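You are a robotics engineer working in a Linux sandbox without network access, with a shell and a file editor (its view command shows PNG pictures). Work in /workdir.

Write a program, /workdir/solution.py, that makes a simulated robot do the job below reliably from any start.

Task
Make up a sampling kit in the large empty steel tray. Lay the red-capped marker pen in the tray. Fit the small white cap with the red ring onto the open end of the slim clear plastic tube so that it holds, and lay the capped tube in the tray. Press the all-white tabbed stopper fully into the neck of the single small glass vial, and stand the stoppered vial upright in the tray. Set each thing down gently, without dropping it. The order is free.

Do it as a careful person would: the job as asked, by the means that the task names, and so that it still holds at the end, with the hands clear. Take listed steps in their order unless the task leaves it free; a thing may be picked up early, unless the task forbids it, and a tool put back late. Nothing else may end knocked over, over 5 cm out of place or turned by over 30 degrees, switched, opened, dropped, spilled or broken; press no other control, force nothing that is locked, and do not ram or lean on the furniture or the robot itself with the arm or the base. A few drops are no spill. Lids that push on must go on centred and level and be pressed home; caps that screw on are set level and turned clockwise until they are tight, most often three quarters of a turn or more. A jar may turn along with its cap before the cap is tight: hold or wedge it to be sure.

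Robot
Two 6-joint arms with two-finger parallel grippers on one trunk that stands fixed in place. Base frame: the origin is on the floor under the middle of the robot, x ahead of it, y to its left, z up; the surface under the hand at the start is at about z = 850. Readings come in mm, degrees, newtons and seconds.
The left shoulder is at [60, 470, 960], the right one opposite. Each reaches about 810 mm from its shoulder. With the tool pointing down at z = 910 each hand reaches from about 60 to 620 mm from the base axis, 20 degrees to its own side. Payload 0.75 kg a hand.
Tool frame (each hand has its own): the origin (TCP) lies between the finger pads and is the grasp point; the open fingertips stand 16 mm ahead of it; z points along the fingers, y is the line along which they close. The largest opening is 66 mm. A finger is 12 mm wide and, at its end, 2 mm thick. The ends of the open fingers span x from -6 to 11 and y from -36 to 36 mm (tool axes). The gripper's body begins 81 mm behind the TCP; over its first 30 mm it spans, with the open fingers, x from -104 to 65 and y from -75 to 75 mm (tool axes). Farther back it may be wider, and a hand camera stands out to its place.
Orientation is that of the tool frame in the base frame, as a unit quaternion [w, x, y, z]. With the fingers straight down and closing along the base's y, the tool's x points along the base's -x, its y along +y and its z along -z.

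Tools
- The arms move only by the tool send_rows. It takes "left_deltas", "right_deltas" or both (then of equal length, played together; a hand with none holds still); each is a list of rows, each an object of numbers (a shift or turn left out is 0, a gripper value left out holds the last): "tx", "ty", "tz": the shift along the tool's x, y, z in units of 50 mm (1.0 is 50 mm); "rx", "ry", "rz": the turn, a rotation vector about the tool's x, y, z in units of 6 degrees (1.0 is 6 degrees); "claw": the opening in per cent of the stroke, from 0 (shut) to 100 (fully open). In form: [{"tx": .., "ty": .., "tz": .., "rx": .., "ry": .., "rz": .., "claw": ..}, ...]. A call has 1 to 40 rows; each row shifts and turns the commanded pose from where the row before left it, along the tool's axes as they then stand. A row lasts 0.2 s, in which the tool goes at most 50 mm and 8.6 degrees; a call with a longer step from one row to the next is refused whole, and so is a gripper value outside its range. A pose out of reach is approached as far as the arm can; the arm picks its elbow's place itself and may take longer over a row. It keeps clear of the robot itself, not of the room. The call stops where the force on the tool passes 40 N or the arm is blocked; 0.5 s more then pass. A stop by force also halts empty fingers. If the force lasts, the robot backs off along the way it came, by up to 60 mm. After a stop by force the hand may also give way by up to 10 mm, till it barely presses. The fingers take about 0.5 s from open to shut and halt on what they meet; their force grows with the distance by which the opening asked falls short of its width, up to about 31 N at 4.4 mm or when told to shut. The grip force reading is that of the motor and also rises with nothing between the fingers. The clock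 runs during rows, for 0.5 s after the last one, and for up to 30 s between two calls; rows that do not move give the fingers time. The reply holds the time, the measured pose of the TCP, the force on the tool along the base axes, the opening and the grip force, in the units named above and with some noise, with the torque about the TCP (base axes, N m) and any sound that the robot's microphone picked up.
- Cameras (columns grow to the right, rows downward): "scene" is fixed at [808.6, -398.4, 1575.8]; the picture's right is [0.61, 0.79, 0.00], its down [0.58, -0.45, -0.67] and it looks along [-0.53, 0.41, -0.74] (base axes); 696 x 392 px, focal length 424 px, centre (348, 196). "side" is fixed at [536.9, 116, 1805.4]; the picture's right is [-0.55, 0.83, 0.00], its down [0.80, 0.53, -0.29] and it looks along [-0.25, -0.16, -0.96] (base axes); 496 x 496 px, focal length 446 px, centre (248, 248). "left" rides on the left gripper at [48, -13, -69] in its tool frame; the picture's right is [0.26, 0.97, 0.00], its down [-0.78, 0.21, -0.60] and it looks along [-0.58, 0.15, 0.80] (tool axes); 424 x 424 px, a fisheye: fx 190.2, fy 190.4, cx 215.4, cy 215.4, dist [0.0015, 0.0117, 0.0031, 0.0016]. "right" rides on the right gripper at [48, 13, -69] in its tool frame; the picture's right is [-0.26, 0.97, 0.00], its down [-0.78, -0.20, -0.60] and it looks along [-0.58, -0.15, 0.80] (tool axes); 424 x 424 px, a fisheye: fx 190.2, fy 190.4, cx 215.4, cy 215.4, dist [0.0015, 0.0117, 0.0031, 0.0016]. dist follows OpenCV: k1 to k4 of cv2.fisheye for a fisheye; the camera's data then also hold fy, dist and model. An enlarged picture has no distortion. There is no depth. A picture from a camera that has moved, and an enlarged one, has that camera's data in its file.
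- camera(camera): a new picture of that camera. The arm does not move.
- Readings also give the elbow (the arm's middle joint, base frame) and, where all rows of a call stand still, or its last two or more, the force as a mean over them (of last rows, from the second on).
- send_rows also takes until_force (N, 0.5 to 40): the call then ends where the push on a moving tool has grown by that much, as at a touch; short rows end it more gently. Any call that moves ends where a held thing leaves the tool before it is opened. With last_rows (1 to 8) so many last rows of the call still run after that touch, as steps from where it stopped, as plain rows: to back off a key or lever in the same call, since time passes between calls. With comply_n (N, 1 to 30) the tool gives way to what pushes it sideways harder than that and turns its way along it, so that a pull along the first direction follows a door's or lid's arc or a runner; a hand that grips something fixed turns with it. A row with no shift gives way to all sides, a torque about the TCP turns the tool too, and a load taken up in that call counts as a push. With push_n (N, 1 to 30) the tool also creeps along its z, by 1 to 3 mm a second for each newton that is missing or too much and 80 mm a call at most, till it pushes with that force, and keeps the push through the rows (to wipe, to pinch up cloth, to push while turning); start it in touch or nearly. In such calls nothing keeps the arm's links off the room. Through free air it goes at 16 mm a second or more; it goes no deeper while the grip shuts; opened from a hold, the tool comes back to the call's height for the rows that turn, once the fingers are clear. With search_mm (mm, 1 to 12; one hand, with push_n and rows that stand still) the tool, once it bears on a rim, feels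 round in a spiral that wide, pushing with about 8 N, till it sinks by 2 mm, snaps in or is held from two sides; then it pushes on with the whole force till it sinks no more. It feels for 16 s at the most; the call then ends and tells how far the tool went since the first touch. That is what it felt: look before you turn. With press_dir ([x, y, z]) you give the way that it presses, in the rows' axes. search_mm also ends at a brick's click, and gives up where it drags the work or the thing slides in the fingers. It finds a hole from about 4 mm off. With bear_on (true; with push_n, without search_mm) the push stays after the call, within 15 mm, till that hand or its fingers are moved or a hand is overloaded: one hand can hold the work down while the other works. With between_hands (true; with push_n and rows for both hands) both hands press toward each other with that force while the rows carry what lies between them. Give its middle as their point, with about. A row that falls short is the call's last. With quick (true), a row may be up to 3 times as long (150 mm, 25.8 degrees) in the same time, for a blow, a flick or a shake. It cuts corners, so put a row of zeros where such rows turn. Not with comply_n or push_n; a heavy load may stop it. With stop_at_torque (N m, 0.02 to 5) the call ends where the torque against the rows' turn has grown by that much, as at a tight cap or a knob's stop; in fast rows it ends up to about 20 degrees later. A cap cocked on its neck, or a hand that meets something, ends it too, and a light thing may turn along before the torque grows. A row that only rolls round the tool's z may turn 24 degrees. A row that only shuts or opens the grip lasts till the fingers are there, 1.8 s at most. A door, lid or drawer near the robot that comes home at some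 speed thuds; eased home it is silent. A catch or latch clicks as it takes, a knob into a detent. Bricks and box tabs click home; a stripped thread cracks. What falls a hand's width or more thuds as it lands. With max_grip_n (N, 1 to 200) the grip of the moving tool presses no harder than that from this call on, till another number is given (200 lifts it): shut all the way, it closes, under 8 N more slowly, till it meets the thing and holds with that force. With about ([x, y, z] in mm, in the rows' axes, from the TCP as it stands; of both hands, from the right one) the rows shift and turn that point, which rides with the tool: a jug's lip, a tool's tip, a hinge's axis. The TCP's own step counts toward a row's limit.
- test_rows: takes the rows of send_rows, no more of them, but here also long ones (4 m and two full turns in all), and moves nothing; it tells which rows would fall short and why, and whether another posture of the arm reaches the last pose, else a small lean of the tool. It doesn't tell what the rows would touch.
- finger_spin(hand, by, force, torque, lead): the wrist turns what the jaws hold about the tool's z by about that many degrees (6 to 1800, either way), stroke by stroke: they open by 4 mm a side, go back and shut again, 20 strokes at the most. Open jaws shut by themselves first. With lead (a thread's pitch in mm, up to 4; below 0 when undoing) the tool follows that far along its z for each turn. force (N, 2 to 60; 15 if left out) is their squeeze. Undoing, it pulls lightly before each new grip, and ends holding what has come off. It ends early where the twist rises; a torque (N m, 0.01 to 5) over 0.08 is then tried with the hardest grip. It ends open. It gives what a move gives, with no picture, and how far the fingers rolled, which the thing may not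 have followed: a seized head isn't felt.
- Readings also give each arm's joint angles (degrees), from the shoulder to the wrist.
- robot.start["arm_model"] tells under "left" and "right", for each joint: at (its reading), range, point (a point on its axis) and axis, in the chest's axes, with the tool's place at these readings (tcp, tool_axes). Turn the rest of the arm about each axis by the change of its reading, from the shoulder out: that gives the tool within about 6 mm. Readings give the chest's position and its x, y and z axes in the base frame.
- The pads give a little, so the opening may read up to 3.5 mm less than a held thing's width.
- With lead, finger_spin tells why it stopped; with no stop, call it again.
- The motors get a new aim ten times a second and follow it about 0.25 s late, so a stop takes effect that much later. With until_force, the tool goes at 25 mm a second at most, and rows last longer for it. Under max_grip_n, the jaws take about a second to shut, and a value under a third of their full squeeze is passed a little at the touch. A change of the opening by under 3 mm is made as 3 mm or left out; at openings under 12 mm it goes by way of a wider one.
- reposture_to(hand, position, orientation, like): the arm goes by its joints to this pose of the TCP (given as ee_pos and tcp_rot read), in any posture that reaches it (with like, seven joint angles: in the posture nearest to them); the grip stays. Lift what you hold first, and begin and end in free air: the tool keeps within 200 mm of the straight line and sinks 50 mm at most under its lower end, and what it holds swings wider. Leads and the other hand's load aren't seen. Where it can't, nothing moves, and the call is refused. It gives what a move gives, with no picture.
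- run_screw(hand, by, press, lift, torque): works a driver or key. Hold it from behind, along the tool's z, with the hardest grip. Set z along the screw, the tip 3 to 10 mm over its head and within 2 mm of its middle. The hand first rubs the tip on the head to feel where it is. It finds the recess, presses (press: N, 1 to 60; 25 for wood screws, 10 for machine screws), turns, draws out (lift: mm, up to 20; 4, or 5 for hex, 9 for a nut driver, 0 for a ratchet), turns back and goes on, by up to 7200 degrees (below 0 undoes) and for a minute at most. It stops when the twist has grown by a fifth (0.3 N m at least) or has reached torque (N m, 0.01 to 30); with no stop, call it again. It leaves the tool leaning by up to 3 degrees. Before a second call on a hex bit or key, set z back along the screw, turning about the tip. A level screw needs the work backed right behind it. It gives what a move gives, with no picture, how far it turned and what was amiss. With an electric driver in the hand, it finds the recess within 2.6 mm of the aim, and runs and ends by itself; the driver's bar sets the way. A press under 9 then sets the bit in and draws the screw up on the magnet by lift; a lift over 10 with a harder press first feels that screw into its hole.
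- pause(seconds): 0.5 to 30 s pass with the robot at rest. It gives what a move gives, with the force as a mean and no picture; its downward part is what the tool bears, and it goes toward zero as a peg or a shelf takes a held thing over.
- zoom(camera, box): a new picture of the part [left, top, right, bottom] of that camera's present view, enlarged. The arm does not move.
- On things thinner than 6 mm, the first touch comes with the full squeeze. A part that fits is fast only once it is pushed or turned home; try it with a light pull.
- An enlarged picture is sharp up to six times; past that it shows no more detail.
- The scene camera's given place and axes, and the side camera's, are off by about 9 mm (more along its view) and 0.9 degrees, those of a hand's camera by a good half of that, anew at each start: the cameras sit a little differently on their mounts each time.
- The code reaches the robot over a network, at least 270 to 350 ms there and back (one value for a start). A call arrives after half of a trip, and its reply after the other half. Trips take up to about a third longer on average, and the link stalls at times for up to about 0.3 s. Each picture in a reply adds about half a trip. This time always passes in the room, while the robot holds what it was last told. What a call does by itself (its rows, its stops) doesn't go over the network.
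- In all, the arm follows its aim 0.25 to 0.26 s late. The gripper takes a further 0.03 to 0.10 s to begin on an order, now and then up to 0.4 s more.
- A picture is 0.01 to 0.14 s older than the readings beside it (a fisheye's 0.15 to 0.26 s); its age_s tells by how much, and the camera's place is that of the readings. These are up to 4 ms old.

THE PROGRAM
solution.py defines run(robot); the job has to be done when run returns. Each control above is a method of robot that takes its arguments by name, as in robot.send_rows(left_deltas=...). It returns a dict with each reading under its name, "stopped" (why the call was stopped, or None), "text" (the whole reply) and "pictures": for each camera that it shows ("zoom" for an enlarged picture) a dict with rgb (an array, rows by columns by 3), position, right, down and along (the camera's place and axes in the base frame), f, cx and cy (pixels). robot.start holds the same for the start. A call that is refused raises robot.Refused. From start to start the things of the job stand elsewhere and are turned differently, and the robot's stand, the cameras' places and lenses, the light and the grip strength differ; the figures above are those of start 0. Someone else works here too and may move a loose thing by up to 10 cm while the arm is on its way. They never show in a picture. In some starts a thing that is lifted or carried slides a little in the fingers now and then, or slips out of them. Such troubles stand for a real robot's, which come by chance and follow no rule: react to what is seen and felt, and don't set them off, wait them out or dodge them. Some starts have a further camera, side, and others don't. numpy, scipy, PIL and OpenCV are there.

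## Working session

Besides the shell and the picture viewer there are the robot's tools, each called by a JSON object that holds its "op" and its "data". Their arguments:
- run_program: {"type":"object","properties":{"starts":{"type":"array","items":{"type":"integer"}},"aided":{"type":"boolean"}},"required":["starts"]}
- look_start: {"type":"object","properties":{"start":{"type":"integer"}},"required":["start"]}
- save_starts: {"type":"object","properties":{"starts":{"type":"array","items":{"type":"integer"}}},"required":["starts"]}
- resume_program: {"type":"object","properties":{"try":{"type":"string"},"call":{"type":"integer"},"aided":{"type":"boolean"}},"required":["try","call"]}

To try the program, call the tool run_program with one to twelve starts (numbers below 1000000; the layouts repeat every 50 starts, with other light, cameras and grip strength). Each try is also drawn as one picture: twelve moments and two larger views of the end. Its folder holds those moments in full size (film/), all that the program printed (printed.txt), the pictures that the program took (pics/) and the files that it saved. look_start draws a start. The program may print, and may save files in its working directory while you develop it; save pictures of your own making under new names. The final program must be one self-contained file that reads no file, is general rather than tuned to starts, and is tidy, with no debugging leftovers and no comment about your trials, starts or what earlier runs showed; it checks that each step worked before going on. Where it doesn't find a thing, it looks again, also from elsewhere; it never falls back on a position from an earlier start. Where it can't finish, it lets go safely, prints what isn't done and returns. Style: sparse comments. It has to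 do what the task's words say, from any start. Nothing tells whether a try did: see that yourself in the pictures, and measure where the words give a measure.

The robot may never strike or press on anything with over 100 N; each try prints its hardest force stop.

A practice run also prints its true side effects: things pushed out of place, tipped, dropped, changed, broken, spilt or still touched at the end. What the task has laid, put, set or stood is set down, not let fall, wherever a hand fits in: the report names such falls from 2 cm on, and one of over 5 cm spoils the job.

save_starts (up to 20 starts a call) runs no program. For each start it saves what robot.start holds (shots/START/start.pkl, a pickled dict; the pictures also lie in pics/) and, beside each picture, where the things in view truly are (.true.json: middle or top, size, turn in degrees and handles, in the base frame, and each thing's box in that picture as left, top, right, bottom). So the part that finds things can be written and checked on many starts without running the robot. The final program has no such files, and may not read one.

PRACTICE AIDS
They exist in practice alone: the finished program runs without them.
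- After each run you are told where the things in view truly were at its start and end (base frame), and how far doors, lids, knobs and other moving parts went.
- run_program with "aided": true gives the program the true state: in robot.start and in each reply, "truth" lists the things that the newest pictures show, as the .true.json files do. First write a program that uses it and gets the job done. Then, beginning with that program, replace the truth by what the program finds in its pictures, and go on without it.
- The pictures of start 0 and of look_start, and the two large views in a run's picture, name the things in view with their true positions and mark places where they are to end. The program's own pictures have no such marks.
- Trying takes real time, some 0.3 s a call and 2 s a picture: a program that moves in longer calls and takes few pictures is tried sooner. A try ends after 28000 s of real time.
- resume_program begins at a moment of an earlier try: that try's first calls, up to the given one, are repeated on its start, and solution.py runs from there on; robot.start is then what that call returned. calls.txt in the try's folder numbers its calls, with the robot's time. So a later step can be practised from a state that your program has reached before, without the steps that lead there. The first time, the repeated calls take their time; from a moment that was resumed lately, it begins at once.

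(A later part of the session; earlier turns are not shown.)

View /workdir/v/a.png

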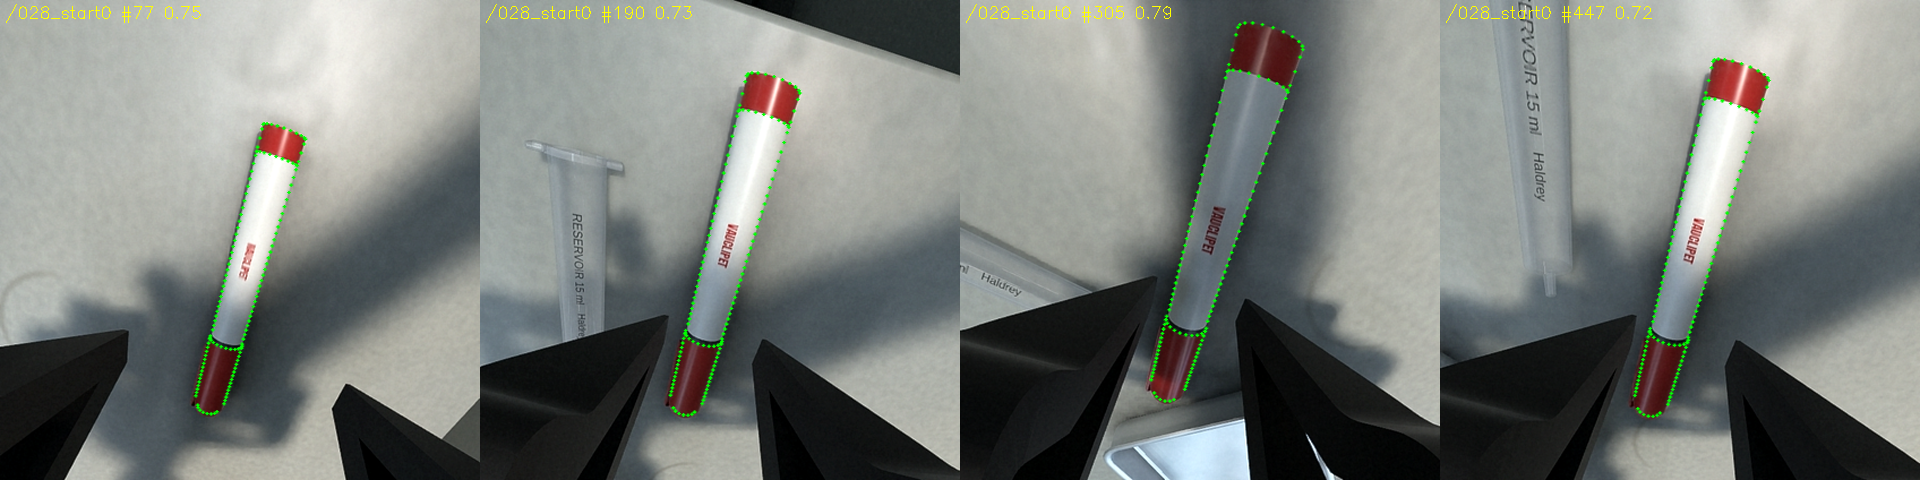

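```bash
cd /workdir; ls; ls src tools exp; wc -l src/*.py; cat src/10_geometry.py src/20_vision.py
```

```text
exp
pics
runs
shots
solution.py
src
start0
tools
v
exp:
e1.py
e10.py
e11.py
e12.py
e13.py
e14.py
e15.py
e16.py
e2.py
e3.py
e4.py
e5.py
e6.py
e7.py
e8.py
e9.py

src:
10_geometry.py
20_vision.py
30_shapes.py
40_arm.py
50_calibration.py
60_things.py
70_handling.py
80_job.py

tools:
an1.py
an2.py
an3.py
an4.py
an5.py
base.py
build.py
c1.py
d.py
dev.py
h1.py
harness.py
j1.py
j2.py
j3.py
j4.py
kin.py
logw.py
m1.py
m2.py
m3.py
m4.py
m5.py
m6.py
meas.py
mont.py
n1.py
n2.py
n3.py
p1.py
s1.py
s2.py
s3.py
s4.py
s5.py
s5b.py
s6.py
s7.py
st.py
sub.py
t1.py
t2.py
t3.py
t4.py
truth.py
v1.py
   71 src/10_geometry.py
  285 src/20_vision.py
  101 src/30_shapes.py
  232 src/40_arm.py
   98 src/50_calibration.py
   90 src/60_things.py
  232 src/70_handling.py
  173 src/80_job.py
 1282 total
import cv2
import numpy as np
from scipy.ndimage import maximum_filter1d
from scipy.optimize import least_squares
from scipy.spatial.transform import Rotation

BENCH = 850.0
UP = np.array([0.0, 0.0, 1.0])
DOWN = np.diag([-1.0, 1.0, -1.0])
RANDOM = np.random.default_rng(0)


# Geometry: poses are 4 x 4 matrices, in mm and degrees.

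def unit(v):
    v = np.asarray(v, float)
    return v / (np.linalg.norm(v, axis=-1, keepdims=True) + 1e-12)


def grid(*axes):
    return np.stack(np.meshgrid(*axes, indexing='ij'), -1).reshape(-1, len(axes))


def turn(vector):
    return Rotation.from_rotvec(np.asarray(vector, float), degrees=True).as_matrix()


def turn_of(matrix):
    return Rotation.from_matrix(matrix).as_rotvec(degrees=True)


def yawed(degrees):
    return turn(np.multiply.outer(degrees, UP))


def turn_between(a, b):
    return turn(unit(np.cross(a, b)) * angle(a, b))


def angle(a, b):
    return np.degrees(np.arccos(np.clip(unit(a) @ unit(b), -1, 1)))


def heading(v):
    return np.degrees(np.arctan2(v[1], v[0]))


def pose(place=(0, 0, 0), axes=np.eye(3)):
    matrix = np.zeros(np.broadcast_shapes(np.shape(place)[:-1], np.shape(axes)[:-2]) + (4, 4))
    matrix[..., :3, :3], matrix[..., :3, 3], matrix[..., 3, 3] = axes, place, 1
    return matrix


def inverse(matrix):
    return np.linalg.inv(matrix)


def apply(matrix, points):
    return np.asarray(points, float) @ matrix[:3, :3].T + matrix[:3, 3]


def along(distance):
    return pose(np.multiply.outer(distance, UP))


def shifted(matrix, shift):
    return pose(shift) @ matrix


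def spun(matrix, rotation, about):
    return pose(about - rotation @ about, rotation) @ matrix


# Seeing: outlines of known shapes are matched to the edges in a picture.

ANY, LIGHT, RED, MILKY = range(4)
BINS = 16
# From the logarithms of red, green and blue to lightness, redness and the bluish haze of clear plastic.
CUES = np.float32([[1 / 3, 1 / 3, 1 / 3], [0.5, -0.25, -0.25], [-0.3, -0.25, 0.69]])


def project(lens, place, points):
    x, y, z = np.moveaxis((np.asarray(points, float) - place[:3, 3]) @ place[:3, :3], -1, 0)
    if 'dist' in lens:
        off = np.hypot(x, y) + 1e-9
        theta = np.arctan2(off, z)
        gain = theta * np.polyval([*lens['dist'][::-1], 1], theta ** 2) / off
    else:
        gain = 1 / np.maximum(z, 1)
    return np.stack([lens['cx'] + lens['f'] * gain * x - 0.5, lens['cy'] + lens['f'] * gain * y - 0.5], -1)


def given_place(picture):
    u, _, v = np.linalg.svd(np.column_stack([picture[k] for k in ('right', 'down', 'along')]))
    return pose(picture['position'], u @ v)


class View:
    def __init__(self, picture, place=None, hides=None):
        self.data, self.hides = picture, hides
        self.place = given_place(picture) if place is None else place
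        self.eye = self.place[:3, 3]
        self.size = np.array(picture['rgb'].shape[1::-1])
        self.planes = np.log(cv2.GaussianBlur(picture['rgb'].astype(np.float32), (0, 0), 0.7) + 20) @ CUES.T
        smooth = cv2.GaussianBlur(self.planes, (0, 0), 0.8)
        self.dx, self.dy = (cv2.Sobel(smooth, -1, *order, scale=0.125) for order in ((1, 0), (0, 1)))
        light, _, milky = np.percentile(np.hypot(self.dx, self.dy), 30, axis=(0, 1))
        self.grain = np.float32([light, light, np.hypot(light, 0.0035), 0.7 * milky]).clip([0.0015] * 3 + [0.0004])
        self.maps = {}

    def project(self, points):
        return project(self.data, self.place, points)

    def ray(self, pixel):
        d = self.data
        x, y = (pixel[0] + 0.5 - d['cx']) / d['f'], (pixel[1] + 0.5 - d['cy']) / d['f']
        theta = off = np.hypot(x, y) + 1e-9
        if 'dist' not in d:
            return unit(self.place[:3, :3] @ [x, y, 1])
        for _ in range(4):
            theta = off / np.polyval([*d['dist'][::-1], 1], theta ** 2)
        return unit(self.place[:3, :3] @ [x, y, off / np.tan(theta)])

    def scale(self, point):
        """Pixels per mm at a point."""
        return self.data['f'] / np.linalg.norm(point - self.eye, axis=-1)

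    def holds(self, pixels, margin=2):
        return np.all((pixels >= margin) & (pixels < self.size - 1 - margin), axis=-1)

    def sample(self, image, pixels):
        flat = pixels.reshape(-1, pixels.shape[-2], 2).astype(np.float32)
        values = cv2.remap(image, flat, None, cv2.INTER_LINEAR, borderMode=cv2.BORDER_REPLICATE)
        return values.reshape(pixels.shape[:-1] + image.shape[2:])

    def edge_maps(self, stride):
        """For each cue and direction, how much more edge lies at a place than round about it."""
        if stride not in self.maps:
            power = self.dx ** 2 + self.dy ** 2
            floor = (5 * self.grain) ** 2
            maps = np.zeros((4, BINS, *(-(-self.size[::-1] // stride))), np.float32)
            spread = np.ones((2 * (stride // 2) + 1,) * 2, np.uint8)
            for k in range(BINS):
                a = 2 * np.pi * k / BINS
                across = np.float32(np.cos(a)) * self.dx + np.float32(np.sin(a)) * self.dy
                shares = [(across ** 2).sum(2) / (power.sum(2) + floor[ANY]),
                          *(across.clip(0) ** 2 / (power + floor[1:])).transpose(2, 0, 1)]
                for cue, share in enumerate(shares):
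                    pooled = cv2.dilate(share ** 3, spread)[::stride, ::stride]
                    maps[cue, k] = cv2.GaussianBlur(pooled, (0, 0), 0.6) - cv2.blur(pooled, (17, 17))
            self.maps[stride] = maps.reshape(4 * BINS, *maps.shape[2:])
        return self.maps[stride]


class Shape:
    """Edges of a body about its z axis: rings (r, z), walls (r0, z0, r1, z1) and wires (corners).

    Each may end in a cue: LIGHT, RED or MILKY, and the way in which that grows, as (outward, upward) or, for a
    wire, as a vector. Solids (r, z0, z1) hide what lies behind them.
    """

    def __init__(self, rings=(), walls=(), wires=(), solids=(), balls=(), step=1.5):
        self.rings, self.walls, self.wires, self.solids = rings, walls, wires, solids
        self.balls, self.step, self.from_afar = np.array(balls, float), step, self
        rows = []
        for r, z, *cue in rings:
            a = np.linspace(0, 2 * np.pi, max(8, int(2 * np.pi * r / step)), endpoint=False)
            out = np.column_stack([np.cos(a), np.sin(a), 0 * a])
            kind, dr, dz = cue or (ANY, 0, 0)
            rows.append(np.column_stack([r * out + z * UP, np.cross(UP, out), dr * out + dz * UP, kind + 0 * a]))
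        for corners, *cue in wires:
            rows += [self.line(a, b, *cue) for a, b in zip(corners, corners[1:])]
        self.rows = np.vstack(rows)
        low, high = self.rows[:, :3].min(0), self.rows[:, :3].max(0)
        self.middle, self.radius = (low + high) / 2, np.linalg.norm(high - low) / 2

    def with_part(self, part, seat):
        return Shape(self.rings + [(r, z + seat, *cue) for r, z, *cue in part.rings],
                     self.walls + [(r0, z0 + seat, r1, z1 + seat, *cue) for r0, z0, r1, z1, *cue in part.walls],
                     self.wires, self.solids + [(r, z0 + seat, z1 + seat) for r, z0, z1 in part.solids],
                     [*self.balls, *(part.balls + [0, 0, seat, 0])], self.step)

    def line(self, a, b, kind=ANY, toward=(0, 0, 0)):
        a, b = np.asarray(a, float), np.asarray(b, float)
        length = np.sqrt((b - a) @ (b - a))
        count = min(max(1, round(length / self.step)), 30)
        rows = np.empty((count, 10))
        rows[:, :3] = a + (np.arange(count)[:, None] + 0.5) / count * (b - a)
        rows[:, 3:] = *(b - a) / length, *toward, kind
        return rows

    def edges(self, eye):
        """Rows of point, tangent, way of the cue and kind of the cue, for what shows from the eye."""
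        rows = [self.rows]
        for r0, z0, r1, z1, *cue in self.walls:
            kind, dr = cue or (ANY, 0)
            cosine = (r0 + (r1 - r0) * (eye[2] - z0) / (z1 - z0)) / max(np.hypot(eye[0], eye[1]), 1e-6)
            for side in (-1, 1) if abs(cosine) < 0.9 else ():
                a = np.arctan2(eye[1], eye[0]) + side * np.arccos(cosine)
                out = np.array([np.cos(a), np.sin(a), 0])
                rows.append(self.line(r0 * out + z0 * UP, r1 * out + z1 * UP, kind, dr * out))
        rows = np.vstack(rows)
        return rows[~self.hides(rows[:, :3], eye)]

    def distance(self, points):
        (*_, low, radius), (*_, high, _) = self.balls[[0, -1]]
        return np.linalg.norm(points - points[..., 2:].clip(low, high) * UP, axis=-1) - radius

    def hides(self, points, eye, margin=-0.02):
        rays = eye - points
        rise = np.where(abs(rays[:, 2]) < 1e-6, 1e-6, rays[:, 2])
        nearest = -np.sum(points[:, :2] * rays[:, :2], 1) / (np.sum(rays[:, :2] ** 2, 1) + 1e-9)
        hidden = np.zeros(len(points), bool)
        for r, z0, z1 in self.solids:
            a, b = np.sort([(z0 - margin - points[:, 2]) / rise, (z1 + margin - points[:, 2]) / rise], 0)
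            s = np.clip(nearest, np.maximum(a, 0), b)
            hidden |= (b > 0) & (np.linalg.norm(points[:, :2] + s[:, None] * rays[:, :2], axis=1) < r + margin)
        return hidden


def outline(view, shape, place):
    """The shape's edge points that the view can show, with their pixels, normals in the picture and cues."""
    rows = shape.edges((view.eye - place[:3, 3]) @ place[:3, :3])
    if view.hides:
        rows = rows[~view.hides(apply(place, rows[:, :3]))]
    points = apply(place, [rows[:, :3], rows[:, :3] + 0.1 * rows[:, 3:6], rows[:, :3] + 0.1 * rows[:, 6:9]])
    pixels, ahead, toward = view.project(points)
    normals = unit(ahead - pixels)[:, ::-1] * [1, -1]
    normals[np.sum(normals * (toward - pixels), 1) < 0] *= -1
    return points[0], pixels, normals, rows[:, 9].astype(int)


def sweep(view, shape, guesses, cell, grain, level=True, taken=()):
    """Slides each guess over its own square, cell mm wide, past the balls taken. Gives (score, pose), best first."""
    found = []
    middles = (np.asarray(guesses) @ [*shape.middle, 1])[:, :3]
    inside = view.holds(view.project(middles), -0.5 * cell * view.scale(middles.mean(0)))
    if not inside.any():
        return found
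    scales = view.scale(middles[inside])
    stride = max(1, round(grain * np.median(scales)))
    half = int(np.ceil(0.7 * cell * scales.max() / stride))
    maps = view.edge_maps(stride)
    free = np.ones(maps.shape[1:], np.float32)
    for *centre, radius in taken:
        cv2.circle(free, np.round(view.project(centre) / stride).clip(-1e4, 1e4).astype(int).tolist(),
                   round((radius + 5) * view.scale(centre) / stride), 0, -1)
    maps = np.pad(maps * free, ((0, 0), (2 * half, 2 * half), (2 * half, 2 * half)))
    windows = np.lib.stride_tricks.sliding_window_view(maps, (2 * half + 1,) * 2, axis=(1, 2))
    for guess, middle in zip(np.asarray(guesses)[inside], middles[inside]):
        _, pixels, normals, cues = outline(view, shape, guess)
        u, v = np.round(pixels / stride).astype(int).T + half
        keep = (u >= 0) & (v >= 0) & (u < windows.shape[2]) & (v < windows.shape[1])
        if keep.sum() < 12:
            continue
        bins = np.round(np.arctan2(normals[:, 1], normals[:, 0]) * BINS / (2 * np.pi)).astype(int) % BINS
        sides = np.linalg.svd(pixels[keep] - pixels[keep].mean(0), full_matrices=False)[0].T * keep.sum() ** 0.5
        total, *lopsided = np.tensordot(np.vstack([keep[keep], sides]).astype(np.float32),
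                                        windows[(cues * BINS + bins)[keep], v[keep], u[keep]], 1)
        score = (total - 0.5 * np.hypot(*lopsided)) / (len(u) + 10)
        row, column = np.unravel_index(score.argmax(), score.shape)
        ray = view.ray(view.project(middle) + stride * np.array([column - half, row - half]))
        if level:
            moved = shifted(guess, view.eye + ray * (middle[2] - view.eye[2]) / ray[2] - middle)
        else:
            moved = spun(guess, turn_between(middle - view.eye, ray), view.eye)
        found.append((float(score.max()), moved))
    return sorted(found, key=lambda item: -item[0])


def nearest_edges(view, pixels, normals, cues, reach):
    """How far along each normal the best edge lies, and how sure it is."""
    steps = np.arange(-reach - 1.25, reach + 1.26, 0.5)
    tangents = normals[:, ::-1] * [1, -1]
    spots = (pixels[:, None, None] + np.linspace(-2.5, 2.5, 5)[:, None, None] * tangents[:, None, None]
             + steps[:, None] * normals[:, None, None])
    profile = view.sample(view.planes, spots).mean(1)
    rise = (profile[:, 3:] - profile[:, :-3]) / 1.5
    steps = (steps[3:] + steps[:-3]) / 2
    slope = np.choose(cues[:, None], [np.linalg.norm(rise, axis=2), *rise.transpose(2, 0, 1)]).clip(0)
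    peak = (slope[:, 1:-1] >= slope[:, 2:]) & (slope[:, 1:-1] >= slope[:, :-2])
    sure = slope ** 2 / (slope ** 2 + (4 * view.grain[cues, None]) ** 2)
    merit = peak * (sure * slope ** 0.3)[:, 1:-1] / (1 + (steps[1:-1] / reach) ** 2)
    rows, best = np.arange(len(pixels)), merit.argmax(1) + 1
    low, mid, high = slope[rows, best - 1], slope[rows, best], slope[rows, best + 1]
    offset = steps[best] + 0.25 * np.clip((high - low) / (2 * mid - low - high + 1e-9), -1, 1)
    return offset, sure[rows, best] * (merit.max(1) > 0) * view.holds(pixels)


def support(view, shape, place):
    """The share of the outline that lies on edges."""
    _, pixels, normals, cues = outline(view, shape, place)
    if len(pixels) < 12:
        return 0.0
    offset, sure = nearest_edges(view, pixels, normals, cues, 2.5)
    return float(np.mean(sure * np.exp(-(offset / 1.5) ** 2)))


def astray(shape, place, start):
    return np.append(apply(place - start, shape.middle), turn_of(place[:3, :3] @ start[:3, :3].T))


def fit(view, shape, place, doubt, reaches=(6, 5, 4, 3, 2, 2)):
    """Refines a pose that may be off by doubt: along the three axes in mm, then about them in degrees."""
    stiffness, start = 1 / np.square(doubt), place
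    for reach in reaches:
        points, pixels, normals, cues = outline(view, shape, place)
        if view.holds(pixels).sum() < 12:
            break
        offset, sure = nearest_edges(view, pixels, normals, cues, reach)
        middle = apply(place, shape.middle)
        moves = [points + 0.1 * axis for axis in np.eye(3)]
        moves += [points + np.radians(0.1) * np.cross(axis, points - middle) for axis in np.eye(3)]
        slopes = np.sum((view.project(moves) - pixels) * normals, 2).T / 0.1
        change, pull = np.zeros(6), stiffness * astray(shape, place, start)
        for width in (reach, reach / 1.5, reach / 2, reach / 2):
            weight = 0.25 * sure / (1 + ((offset - slopes @ change) / width) ** 2) ** 2
            change = np.linalg.solve(slopes.T * weight @ slopes + np.diag(stiffness), slopes.T * weight @ offset - pull)
        place = shifted(spun(place, turn(change[3:]), middle), change[:3])
    return place


def best_fit(view, shape, places, doubt, reaches=(6, 5, 4, 3, 2, 2), expected=None):
    """Support and pose of the best of the fits from these poses. Those near an expected pose are favoured."""
    def merit(item):
        off = 0 if expected is None else astray(shape, item[1], expected) / doubt
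        return item[0] - 0.04 * np.log1p(np.sum(np.square(off)))

    fits = [fit(view, shape, place, doubt, reaches) for place in places]
    return max(((support(view, shape, place), place) for place in fits), key=merit, default=(0, None))


def enlarged(robot, camera, lens, place, point, radius):
    size = np.array(lens['rgb'].shape[1::-1])
    half = np.clip(lens['f'] * np.arctan2(radius, np.linalg.norm(point - place[:3, 3])), size[1] / 12, size[1] / 2)
    middle = np.clip(project(lens, place, point), half, size - half)
    return robot.zoom(camera=camera, box=[round(v) for v in (*middle - half, *middle + half)])['pictures']['zoom']


def mosaic(robot, camera, region):
    """One picture, enlarged three times, of all that a fixed camera shows of a region."""
    lens = robot.start['pictures'][camera]
    size = np.array(lens['rgb'].shape[1::-1])
    pixels = project(lens, given_place(lens), region)
    low = pixels.min(0).clip(0, size - size // 3).astype(int)
    high = (pixels.max(0) - size // 3).clip(low, size - size // 3).astype(int)
    whole = 3 * (high - low + size // 3)
    cx, cy = 3 * ([lens['cx'], lens['cy']] - low)
    total = np.zeros((*whole[::-1], 4), np.float32)
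    fade = np.outer(*(np.minimum(np.arange(1, n + 1), np.arange(n, 0, -1)).clip(0, 30) for n in size[::-1]))
    for corner in grid(*map(np.linspace, low, high, np.ceil((high - low) / (size / 3 - 10)).astype(int) + 1)):
        tile = robot.zoom(camera=camera, box=[int(v) for v in (*corner, *corner + size // 3)])['pictures']['zoom']
        gain = 3 * lens['f'] / tile['f']
        warp = np.array([[gain, 0, cx - gain * tile['cx']], [0, gain, cy - gain * tile['cy']]])
        total += cv2.warpAffine(np.dstack([tile['rgb'] * fade[..., None], fade]).astype(np.float32), warp, whole.tolist())
    return {**lens, 'rgb': total[..., :3] / (total[..., 3:] + 1e-6), 'f': 3 * lens['f'], 'cx': cx, 'cy': cy}
```

```bash
cd /workdir; cat src/30_shapes.py src/40_arm.py
```

```text
# The things of the job. The z axis of each is its long axis; standing things start at their foot.

def rim(length, width, radius, z, inward):
    """The sides of a rounded rectangle, lighter on the inside or on the outside."""
    corners = []
    for k, (sx, sy) in enumerate(((1, 1), (-1, 1), (-1, -1), (1, -1))):
        a = np.radians(90 * k + np.linspace(0, 90, 4))
        corners += [(sx * (length / 2 - radius) + radius * c, sy * (width / 2 - radius) + radius * s, z)
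                    for c, s in zip(np.cos(a), np.sin(a))]
    return [([a, b], LIGHT, inward * unit(np.cross(UP, np.subtract(b, a))))
            for a, b in zip(corners, corners[1:] + corners[:1])]


def beads(radius, low, high):
    return [(0, 0, z, radius) for z in np.linspace(low, high, int((high - low) / 8) + 2)]


def clear_tube(cue):
    wings = [([(x, s * 9.5, -1), (x, s * 14.8, -1)], cue, (-x / 5.5, 0, 0)) for s in (-1, 1) for x in (-5.5, 5.5)]
    wings += [([(-5.5, s * 14.8, -1), (5.5, s * 14.8, -1)], cue, (0, -s, 0)) for s in (-1, 1)]
    return Shape(
        rings=[(10.5, 0, cue, -1, -1), (10.5, -2, cue, -1, 1), (8.6, -91.5, cue, -1, 0.5)], wires=wings,
        walls=[(8.85, -91, 8.85, -2, cue, -1), (2, -104, 2.2, -94, cue, -1)],
        solids=[(10.5, -2, 0), (8.6, -91.5, -2), (2, -104, -91.5)], balls=beads(9, -95, -5))


class Dish(Shape):
    def distance(self, points):
        beyond = abs(points[..., :2]) - [88, 48]
        to_wall = np.linalg.norm(beyond.clip(0), axis=-1) + beyond.max(-1).clip(None, 0) - 13
        return np.hypot(to_wall, (points[..., 2] - 19).clip(0)) - 3

    def hides(self, points, eye):
        at_rim = points + (eye - points) * (20.5 - points[:, 2:]) / (eye[2] - points[:, 2:])
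        return (points[:, 2] < 10) & np.any(abs(at_rim[:, :2]) > [97, 57], 1)


TRAY = Dish(
    wires=rim(206, 126, 15, 20.5, 1) + rim(197, 117, 10.5, 20.5, -1) + rim(196, 116, 10, 2.5, 1),
    balls=[(x, y, z, 3) for x, y in Shape(wires=rim(202, 122, 13, 0, 1), step=7).rows[:, :2] for z in (10, 19)], step=4)
MARKER = Shape(
    rings=[(8.5, -67.5, RED, 0, 1), (8.5, -59.2, RED, 0, -1), (9, 21.3, RED, 0, 1), (6.5, 67.5, RED, 0, -1)],
    walls=[(8.5, -67.5, 8.5, -59.2, RED, -1), (8.5, -59.2, 8.5, 18.5), (9, 21.3, 9, 62.5, RED, -1)],
    solids=[(8.5, -67.5, 21.3), (9, 21.3, 62.5), (6.5, 62.5, 67.5)], balls=beads(9, -60, 60), step=2.5)
TUBE = clear_tube(ANY)
TUBE.from_afar = clear_tube(MILKY)
MOUTH = Shape(rings=[(10.5, 0, MILKY, -1, 0), (8.85, -0.5, MILKY, 1, 0)], balls=beads(9, -9, -5), step=1)
CAP = Shape(
    rings=[(7.3, 0.2), (8.1, 6.3), (9, 14.8, RED, 0, 1), (8.41, 23.3, RED, 0, -1), (8.4, 27), (2, 28, LIGHT, 1, 0)],
    walls=[(7.3, 0.5, 7.3, 6.3), (8.1, 6.3, 8.1, 14.8), (9, 14.8, 9, 22.8, RED, -1), (8.4, 23.3, 8.4, 27)],
    solids=[(7.3, 0, 6.3), (8.1, 6.3, 14.8), (9, 14.8, 22.8), (8.4, 22.8, 27)], balls=beads(9, 9, 20), step=1)
STOPPER = Shape(
    rings=[(6.3, 0.2), (10, 12.4), (9.85, 13.7, LIGHT, -1, 0), (3.7, 13.7)], walls=[(6.3, 0.5, 7, 12.4)],
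    solids=[(6.3, 0, 12.4), (10, 12.4, 13.4), (9.85, 13.4, 13.7)], balls=beads(10, 10, 12), step=1)
TAB = Shape(wires=[([(6.4, -3.7, 19.5), (10, -3.7, 19.5), (10, 3.7, 19.5), (6.4, 3.7, 19.5), (6.4, -3.7, 19.5)],),
                   ([(6.4, -3.7, 13.7), (6.4, 3.7, 13.7)],),
                   *(([(x, y, 13.7), (x, y, 19.5)],) for x in (6.4, 10) for y in (-3.7, 3.7))], step=0.5)
VIAL = Shape(
    rings=[(12, 1), (10, 41.5), (10, 44.3), (8.5, 44.8, LIGHT, 1, 0), (7.5, 44.8, LIGHT, -1, 0)],
    walls=[(12, 2, 12, 32)], solids=[(12, 1, 32), (10, 41.5, 44.3)], balls=beads(12, 12, 35), step=1)
CAP_SEAT, STOPPER_SEAT, LIP = -7.0, 32.6, 45.0
CAPPED, STOPPERED = TUBE.with_part(CAP, CAP_SEAT), VIAL.with_part(STOPPER, STOPPER_SEAT)


def finger_outline(width):
    wires = []
    for s in (-1, 1):
        y = s * width / 2
        a, b, c, d, e = (10.3, y + s * 12.7, -26), (4.95, y + s * 1.57, 0), (4.95, y, 0), (-4.95, y, 0), \
            (-11.5, y + s * 1.72, -20)
        wires += [([a, b], LIGHT, (1, s, 0)), ([b, c], LIGHT, (0, 0, 1)), ([c, d], LIGHT, (0, -s, 0.3)),
                  ([d, e], LIGHT, (-1, -s, 0))]
    return Shape(wires=wires, step=1)


def hand_balls(width):
    fingers = [(x, s * (width / 2 + 1.6 + 0.43 * back), -back, 0.5) for s in (-1, 1)
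               for back in (0, 7, 15, 25, 37, 50, 65, 80) for x in (5 + 0.2 * back, -5 - 0.33 * min(back, 45))]
    body = [(0, y, -115, 24) for y in (-52, -26, 0, 26, 52)]
    return np.array(fingers + body + [(42, 0, -95, 24), (-82, 0, -122, 28), (-45, 0, -130, 22), (0, 0, -155, 45),
                                      (0, 0, -215, 42)])


def behind_fingers(points, eye, width):
    """Whether a finger, taken as a wedge, lies between the eye and each point, all in the hand's frame."""
    hidden = np.zeros(points.shape[:-1], bool)
    for s in (-1, 1):
        normals = np.array([(0, 0, 1), (0, -s, -0.086), (0, s, 0.43), (1, 0, 0.2), (-1, 0, 0.33)])
        limits = np.array([0, -width / 2, width / 2 + 1.6, 5, 5]) + 0.6
        room, rate = limits - normals @ eye, (points - eye) @ normals.T
        share = room / np.where(abs(rate) < 1e-9, 1e-9, rate)
        hidden |= np.where(rate < 0, share, 0).max(-1) < np.where(rate >= 0, share, 1).min(-1).clip(None, 1)
    return hidden


def placed(place, balls):
    """Balls (x, y, z, radius) as they lie for one pose or many."""
    centres = balls[:, :3] @ np.swapaxes(place[..., :3, :3], -1, -2) + place[..., None, :3, 3]
    return np.concatenate([centres, np.broadcast_to(balls[:, 3:], centres.shape[:-1] + (1,))], -1)


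# The arms. The hand's frame has the tool's axes and lies midway between the fingertips.

STROKE = 66.0


class Chain:
    """An arm's joints: azimuth, lean of the upper arm, elbow, forearm roll, wrist pitch and wrist roll."""
    LOW = np.array([-150, -60, 35, -150, 16, -165])
    HIGH = np.array([150, 76, 155, 150, 118, 165])
    STIFFNESS = np.array([1.2, 3.7, 4.5, 1.0, 1.5, 0.3])

    def __init__(self, start, side):
        model = start['arm_model'][side]
        points = np.array([model['point'][k] for k in (1, 3, 5)] + [model['tcp']]) + start['chest position']
        self.shoulder = points[0]
        self.upper, self.fore, self.hand = np.linalg.norm(np.diff(points, axis=0), axis=1)

    def links(self, q):
        """Axes and far end of the upper arm, the forearm and the hand."""
        upper = Rotation.from_euler('ZY', q[..., :2], degrees=True).as_matrix()
        fore = upper @ turn(q[..., 2:3] * [0, 1, 0])
        hand = fore @ Rotation.from_euler('ZYZ', q[..., 3:], degrees=True).as_matrix()
        elbow = self.shoulder + self.upper * upper[..., 2]
        wrist = elbow + self.fore * fore[..., 2]
        return (upper, elbow), (fore, wrist), (hand, wrist + self.hand * hand[..., 2])

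    def forward(self, q):
        return pose(*self.links(q)[2][::-1])

    def solve(self, place):
        x, y, z = np.moveaxis(place[..., :3, 3] - self.hand * place[..., :3, 2] - self.shoulder, -1, 0)
        cosine = (x * x + y * y + z * z - self.upper ** 2 - self.fore ** 2) / (2 * self.upper * self.fore)
        bend, azimuth = np.arccos(np.clip(cosine, -1, 1)), np.arctan2(y, x)
        lean = np.arctan2(np.hypot(x, y), z) - np.arctan2(np.sin(bend), self.upper / self.fore + np.cos(bend))
        fore = Rotation.from_euler('ZY', np.stack([azimuth, lean + bend], -1)).as_matrix()
        m = np.swapaxes(fore, -1, -2) @ place[..., :3, :3]
        return np.degrees(np.stack([azimuth, lean, bend, np.arctan2(m[..., 1, 2], m[..., 0, 2]),
                                    np.arccos(np.clip(m[..., 2, 2], -1, 1)),
                                    np.arctan2(m[..., 2, 1], -m[..., 2, 0])], -1))

    def allows(self, q, margin=0):
        return np.all((q > self.LOW + margin) & (q < self.HIGH - margin), -1)

    def play(self, q):
        """By how much each joint's command leads it at rest, and by how much more when it moves."""
        radius = np.linalg.norm((self.links(q)[1][1] - self.shoulder)[:2])
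        return (np.array([0, (240 - radius) / 260, 0, 0, 0, 0]),
                np.array([0.11, np.interp(radius, [270, 440], [0.78, 1.08]), 0.33, 0.1, 0.1, 0.1]))


class Trouble(Exception):
    pass


class Arm:
    # How far the true joints (degrees), fingertips (mm) and camera axes (degrees) may be from those read.
    DOUBT = np.array([2.5, 2.5, 2.5, 4, 3, 4, 1.5, 1.5, 1.5, 0.6, 0.6, 0.6])

    def __init__(self, robot, side, things):
        self.robot, self.side, self.things = robot, side, things
        self.chain, self.lens = Chain(robot.start, side), robot.start['pictures'][side]
        self.errors, self.load, self.held, self.beside, self.heard = np.zeros(12), None, None, np.zeros((1, 4)), ''
        self.note(robot.start)
        self.nominal = inverse(self.chain.forward(self.joints)) @ given_place(self.lens)
        self.mount = inverse(self.tips(self.errors)) @ self.nominal

    def note(self, reply):
        axes = Rotation.from_quat(np.roll(reply[self.side + '_tcp_rot'], -1)).as_matrix()
        self.joints = self.chain.solve(pose(reply[self.side + '_ee_pos'], axes))
        self.width = reply[self.side + '_width']
        self.heard += str(reply.get('heard', ''))
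        self.force = np.array(reply.get(self.side + '_mean force', reply[self.side + '_force']))

    @staticmethod
    def tips(errors):
        return pose(errors[6:9] + [2.8, 0, 15], turn(errors[9:]))

    def hand_at(self, joints, errors=None):
        errors = self.errors if errors is None else errors
        return self.chain.forward(joints + errors[:6]) @ self.tips(errors)

    def joints_for(self, hand):
        return self.chain.solve(hand @ inverse(self.tips(self.errors))) - self.errors[:6]

    @property
    def hand(self):
        return self.hand_at(self.joints)

    def send(self, rows, **options):
        for first in range(0, len(rows), 40):
            reply = self.robot.send_rows(**{self.side + '_deltas': rows[first:first + 40]}, **options)
            self.note(reply)
            if reply['stopped']:
                break
        return reply

    def rows(self, aims):
        """Rows through these joint angles, starting at the first, with long steps divided."""
        aims = np.array(aims)
        while True:
            places = self.chain.forward(aims)
            steps = inverse(places[:-1]) @ places[1:]
            shifts, turns = steps[:, :3, 3] / 50, turn_of(steps[:, :3, :3]) / 6
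            long = np.flatnonzero((np.linalg.norm(shifts, axis=1) > 0.85) | (np.linalg.norm(turns, axis=1) > 1.35))
            if not len(long):
                return [dict(zip(('tx', 'ty', 'tz', 'rx', 'ry', 'rz'), row))
                        for row in np.hstack([shifts, turns]).tolist()]
            aims = np.insert(aims, long + 1, (aims[long] + aims[long + 1]) / 2, 0)

    def follow(self, path):
        """Leads each joint by its friction's play, then eases off so that the next move starts from slack."""
        aims = [self.joints + self.chain.play(self.joints)[0]]
        for before, q in zip([self.joints, *path], path):
            sag, play = self.chain.play(q)
            aims.append(q + sag + play * np.clip((q - before) / 0.1, -1, 1))
        reply = self.send(self.rows(aims + aims[-1:] * 3 + [q + sag]))
        if reply['stopped']:
            raise Trouble(f'the {self.side} arm stopped: {reply["stopped"]}')

    def straight(self, goal, step):
        start = self.hand
        shift, rotation = goal[:3, 3] - start[:3, 3], turn_of(goal[:3, :3] @ start[:3, :3].T)
        count = int(max(np.linalg.norm(shift) / step, np.linalg.norm(rotation) / 4)) + 1
        share = np.arange(1, count + 1)[:, None] / count
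        return self.joints_for(pose(start[:3, 3] + share * shift, turn(share * rotation) @ start[:3, :3]))

    def reach(self, goal, within=None, step=15):
        for _ in range(4):
            self.follow(self.straight(goal, step))
            if within is None or np.linalg.norm(self.hand[:3, 3] - goal[:3, 3]) < within:
                break

    def sink(self, point, goal, force):
        """Lowers a point of the hand to the goal, or till it pushes with this force. Gives the height left.

        The shoulder does the lowering. The joints with little friction keep the point over the goal, and each
        joint is led by as much as it would yield to the push.
        """
        aim = base = self.joints + self.chain.play(self.joints)[0]
        bend, free, last = self.joints[2], None, apply(self.hand, point)
        for _ in range(50):
            here = apply(self.hand, point)
            slopes = ((self.hand_at(self.joints + 0.1 * np.eye(6)) @ [*point, 1])[:, :3] - here) / 0.1
            yields = -np.degrees(slopes[:, 2]) / 1000 / self.chain.STIFFNESS
            lead = (aim - self.joints - sum(self.chain.play(self.joints)))[1] / yields[1]
            if here[2] < last[2] - 0.8 and (free is None or lead < free + 3):
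                free = max(lead, -2)
            push, miss, last = max(lead - (free or 0), 0), goal - here, here
            record('sink',side=self.side,miss=miss,push=push,force=self.force,lead=lead)
            if miss[2] > -0.3 or push > force or self.force[2] > 31:
                break
            drop = min(-miss[2], np.interp(np.linalg.norm(miss[:2]), [0.7, 1.5], [1.5, 0.6])) / -slopes[1, 2]
            change = np.array([0, drop, 0.3 * (bend - self.joints[2]), 0, 0, 0])
            change[[0, 3, 4]] = np.linalg.pinv(slopes[[0, 3, 4], :2].T) @ (
                0.4 * miss[:2] - (push < 3 and lead > -5) * drop * slopes[1, :2])
            base = base + change
            before, aim = aim, base + push * yields * [1, 0, 1, 1, 1, 1]
            if self.send(self.rows([before, aim]) + [{'rz': 0.25}, {'rz': -0.25}, {}, {}])['stopped']:
                raise Trouble(f'the {self.side} arm pushed too hard')
        left = apply(self.hand, point)[2] - goal[2]
        self.send(self.rows(np.linspace(aim, self.joints + self.chain.play(self.joints)[0], 3)))
        return left

    def obstacles(self, *spared):
        return np.vstack([self.beside] + [placed(thing.place, thing.shape.balls) for thing in self.things
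                                          if thing.place is not None and thing not in spared])

    def effort(self, hands, width, *spared):
        """How awkward each pose of the hand is; infinite where it is out of reach or would touch something."""
        cost = np.full(hands.shape[:-2], np.inf)
        good = hands[..., 2, 2] < -0.1
        good[good] = self.chain.allows(self.joints_for(hands[good]), 5) if good.any() else []
        if not good.any():
            return cost
        hands = hands[good]
        q, balls = self.joints_for(hands), placed(hands, hand_balls(width))
        gaps = [648 - balls[..., 0] + (BENCH + 130 - balls[..., 2]).clip(0), 3 * (balls[..., 2] - BENCH - balls[..., 3])]
        gaps += [np.linalg.norm(balls[..., :3] - ball[:3], axis=-1) - balls[..., 3] - ball[3] for ball in self.beside]
        for thing in self.things:
            if thing.place is not None and thing not in spared:
                gaps.append(thing.shape.distance(apply(inverse(thing.place), balls[..., :3])) - balls[..., 3])
        gap = (np.min(gaps, 0) - 8 * (balls[..., 3] > 1)).min(1)
        terms = [np.degrees(np.arccos(np.clip(-hands[:, 2, 2], -1, 1))) / 40, (62 - q[:, 2]).clip(0) / 15,
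                 (35 - q[:, 4]).clip(0) / 15, q[:, 3] / 150, q[:, 5] / 250, (11 - gap).clip(0) / 4]
        free = (gap > 3) & self.chain.allows(self.joints_for(shifted(hands @ along(-45), 20 * UP)))
        cost[good] = np.where(free, np.sum(np.square(terms), 0), np.inf)
        return cost

    def travel(self, goal, level=65):
        """Up, across by the joints and down, with hand and load this high over the bench and clear of things."""
        end = self.joints_for(goal)
        hands = self.hand_at(np.linspace(self.joints, end, int(abs(end - self.joints).max() / 3.5) + 2))
        balls, others = hand_balls(self.width), self.obstacles()
        if self.load:
            balls = np.vstack([balls, placed(self.held, self.load.shape.balls)])
        balls = placed(hands, balls)[:, :, None]
        near = np.linalg.norm(balls[..., :2] - others[:, :2], axis=-1) < balls[..., 3] + others[:, 3] + 30
        floor = np.maximum(near * (others[:, 2] + others[:, 3] + 14), BENCH + level)
        lift = maximum_filter1d((floor - balls[..., 2] + balls[..., 3]).max((1, 2)).clip(0), 3)
        hands = shifted(hands, np.outer(lift, UP))
        if lift[0] > 3:
            self.reach(hands[0], step=20)
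        self.follow(self.joints_for(hands[1:]))
        if lift[-1] > 3:
            self.reach(goal)

    def park(self):
        """Out of the other arm's way: high when empty, low with a load."""
        goal = pose([270, 0.85 * self.chain.shoulder[1], BENCH + (70 if self.load else 220)], DOWN)
        if np.linalg.norm(self.hand[:3, 3] - goal[:3, 3]) > 40:
            self.travel(goal, 30 if self.load else 100)

    def open(self, width, **options):
        return self.send([{'claw': 100 * width / STROKE}] * 3, **options)

    def view(self, point=None, radius=None):
        """The hand camera's whole picture, or an enlarged one of this ball."""
        if point is None:
            picture = self.robot.camera(camera=self.side)['pictures'][self.side]
        else:
            picture = enlarged(self.robot, self.side, self.lens, self.hand @ self.mount, point, radius)
        self.joints = self.chain.solve(given_place(picture) @ inverse(self.nominal))
        back, eye, width, load, held = inverse(self.hand), self.mount[:3, 3], self.width, self.load, self.held

        def hides(points):
            points = apply(back, points)
            return behind_fingers(points, eye, width) | (
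                load is not None and load.shape.hides(apply(inverse(held), points), apply(inverse(held), eye), 0.5))

        return View(picture, self.hand @ self.mount, hides)
```

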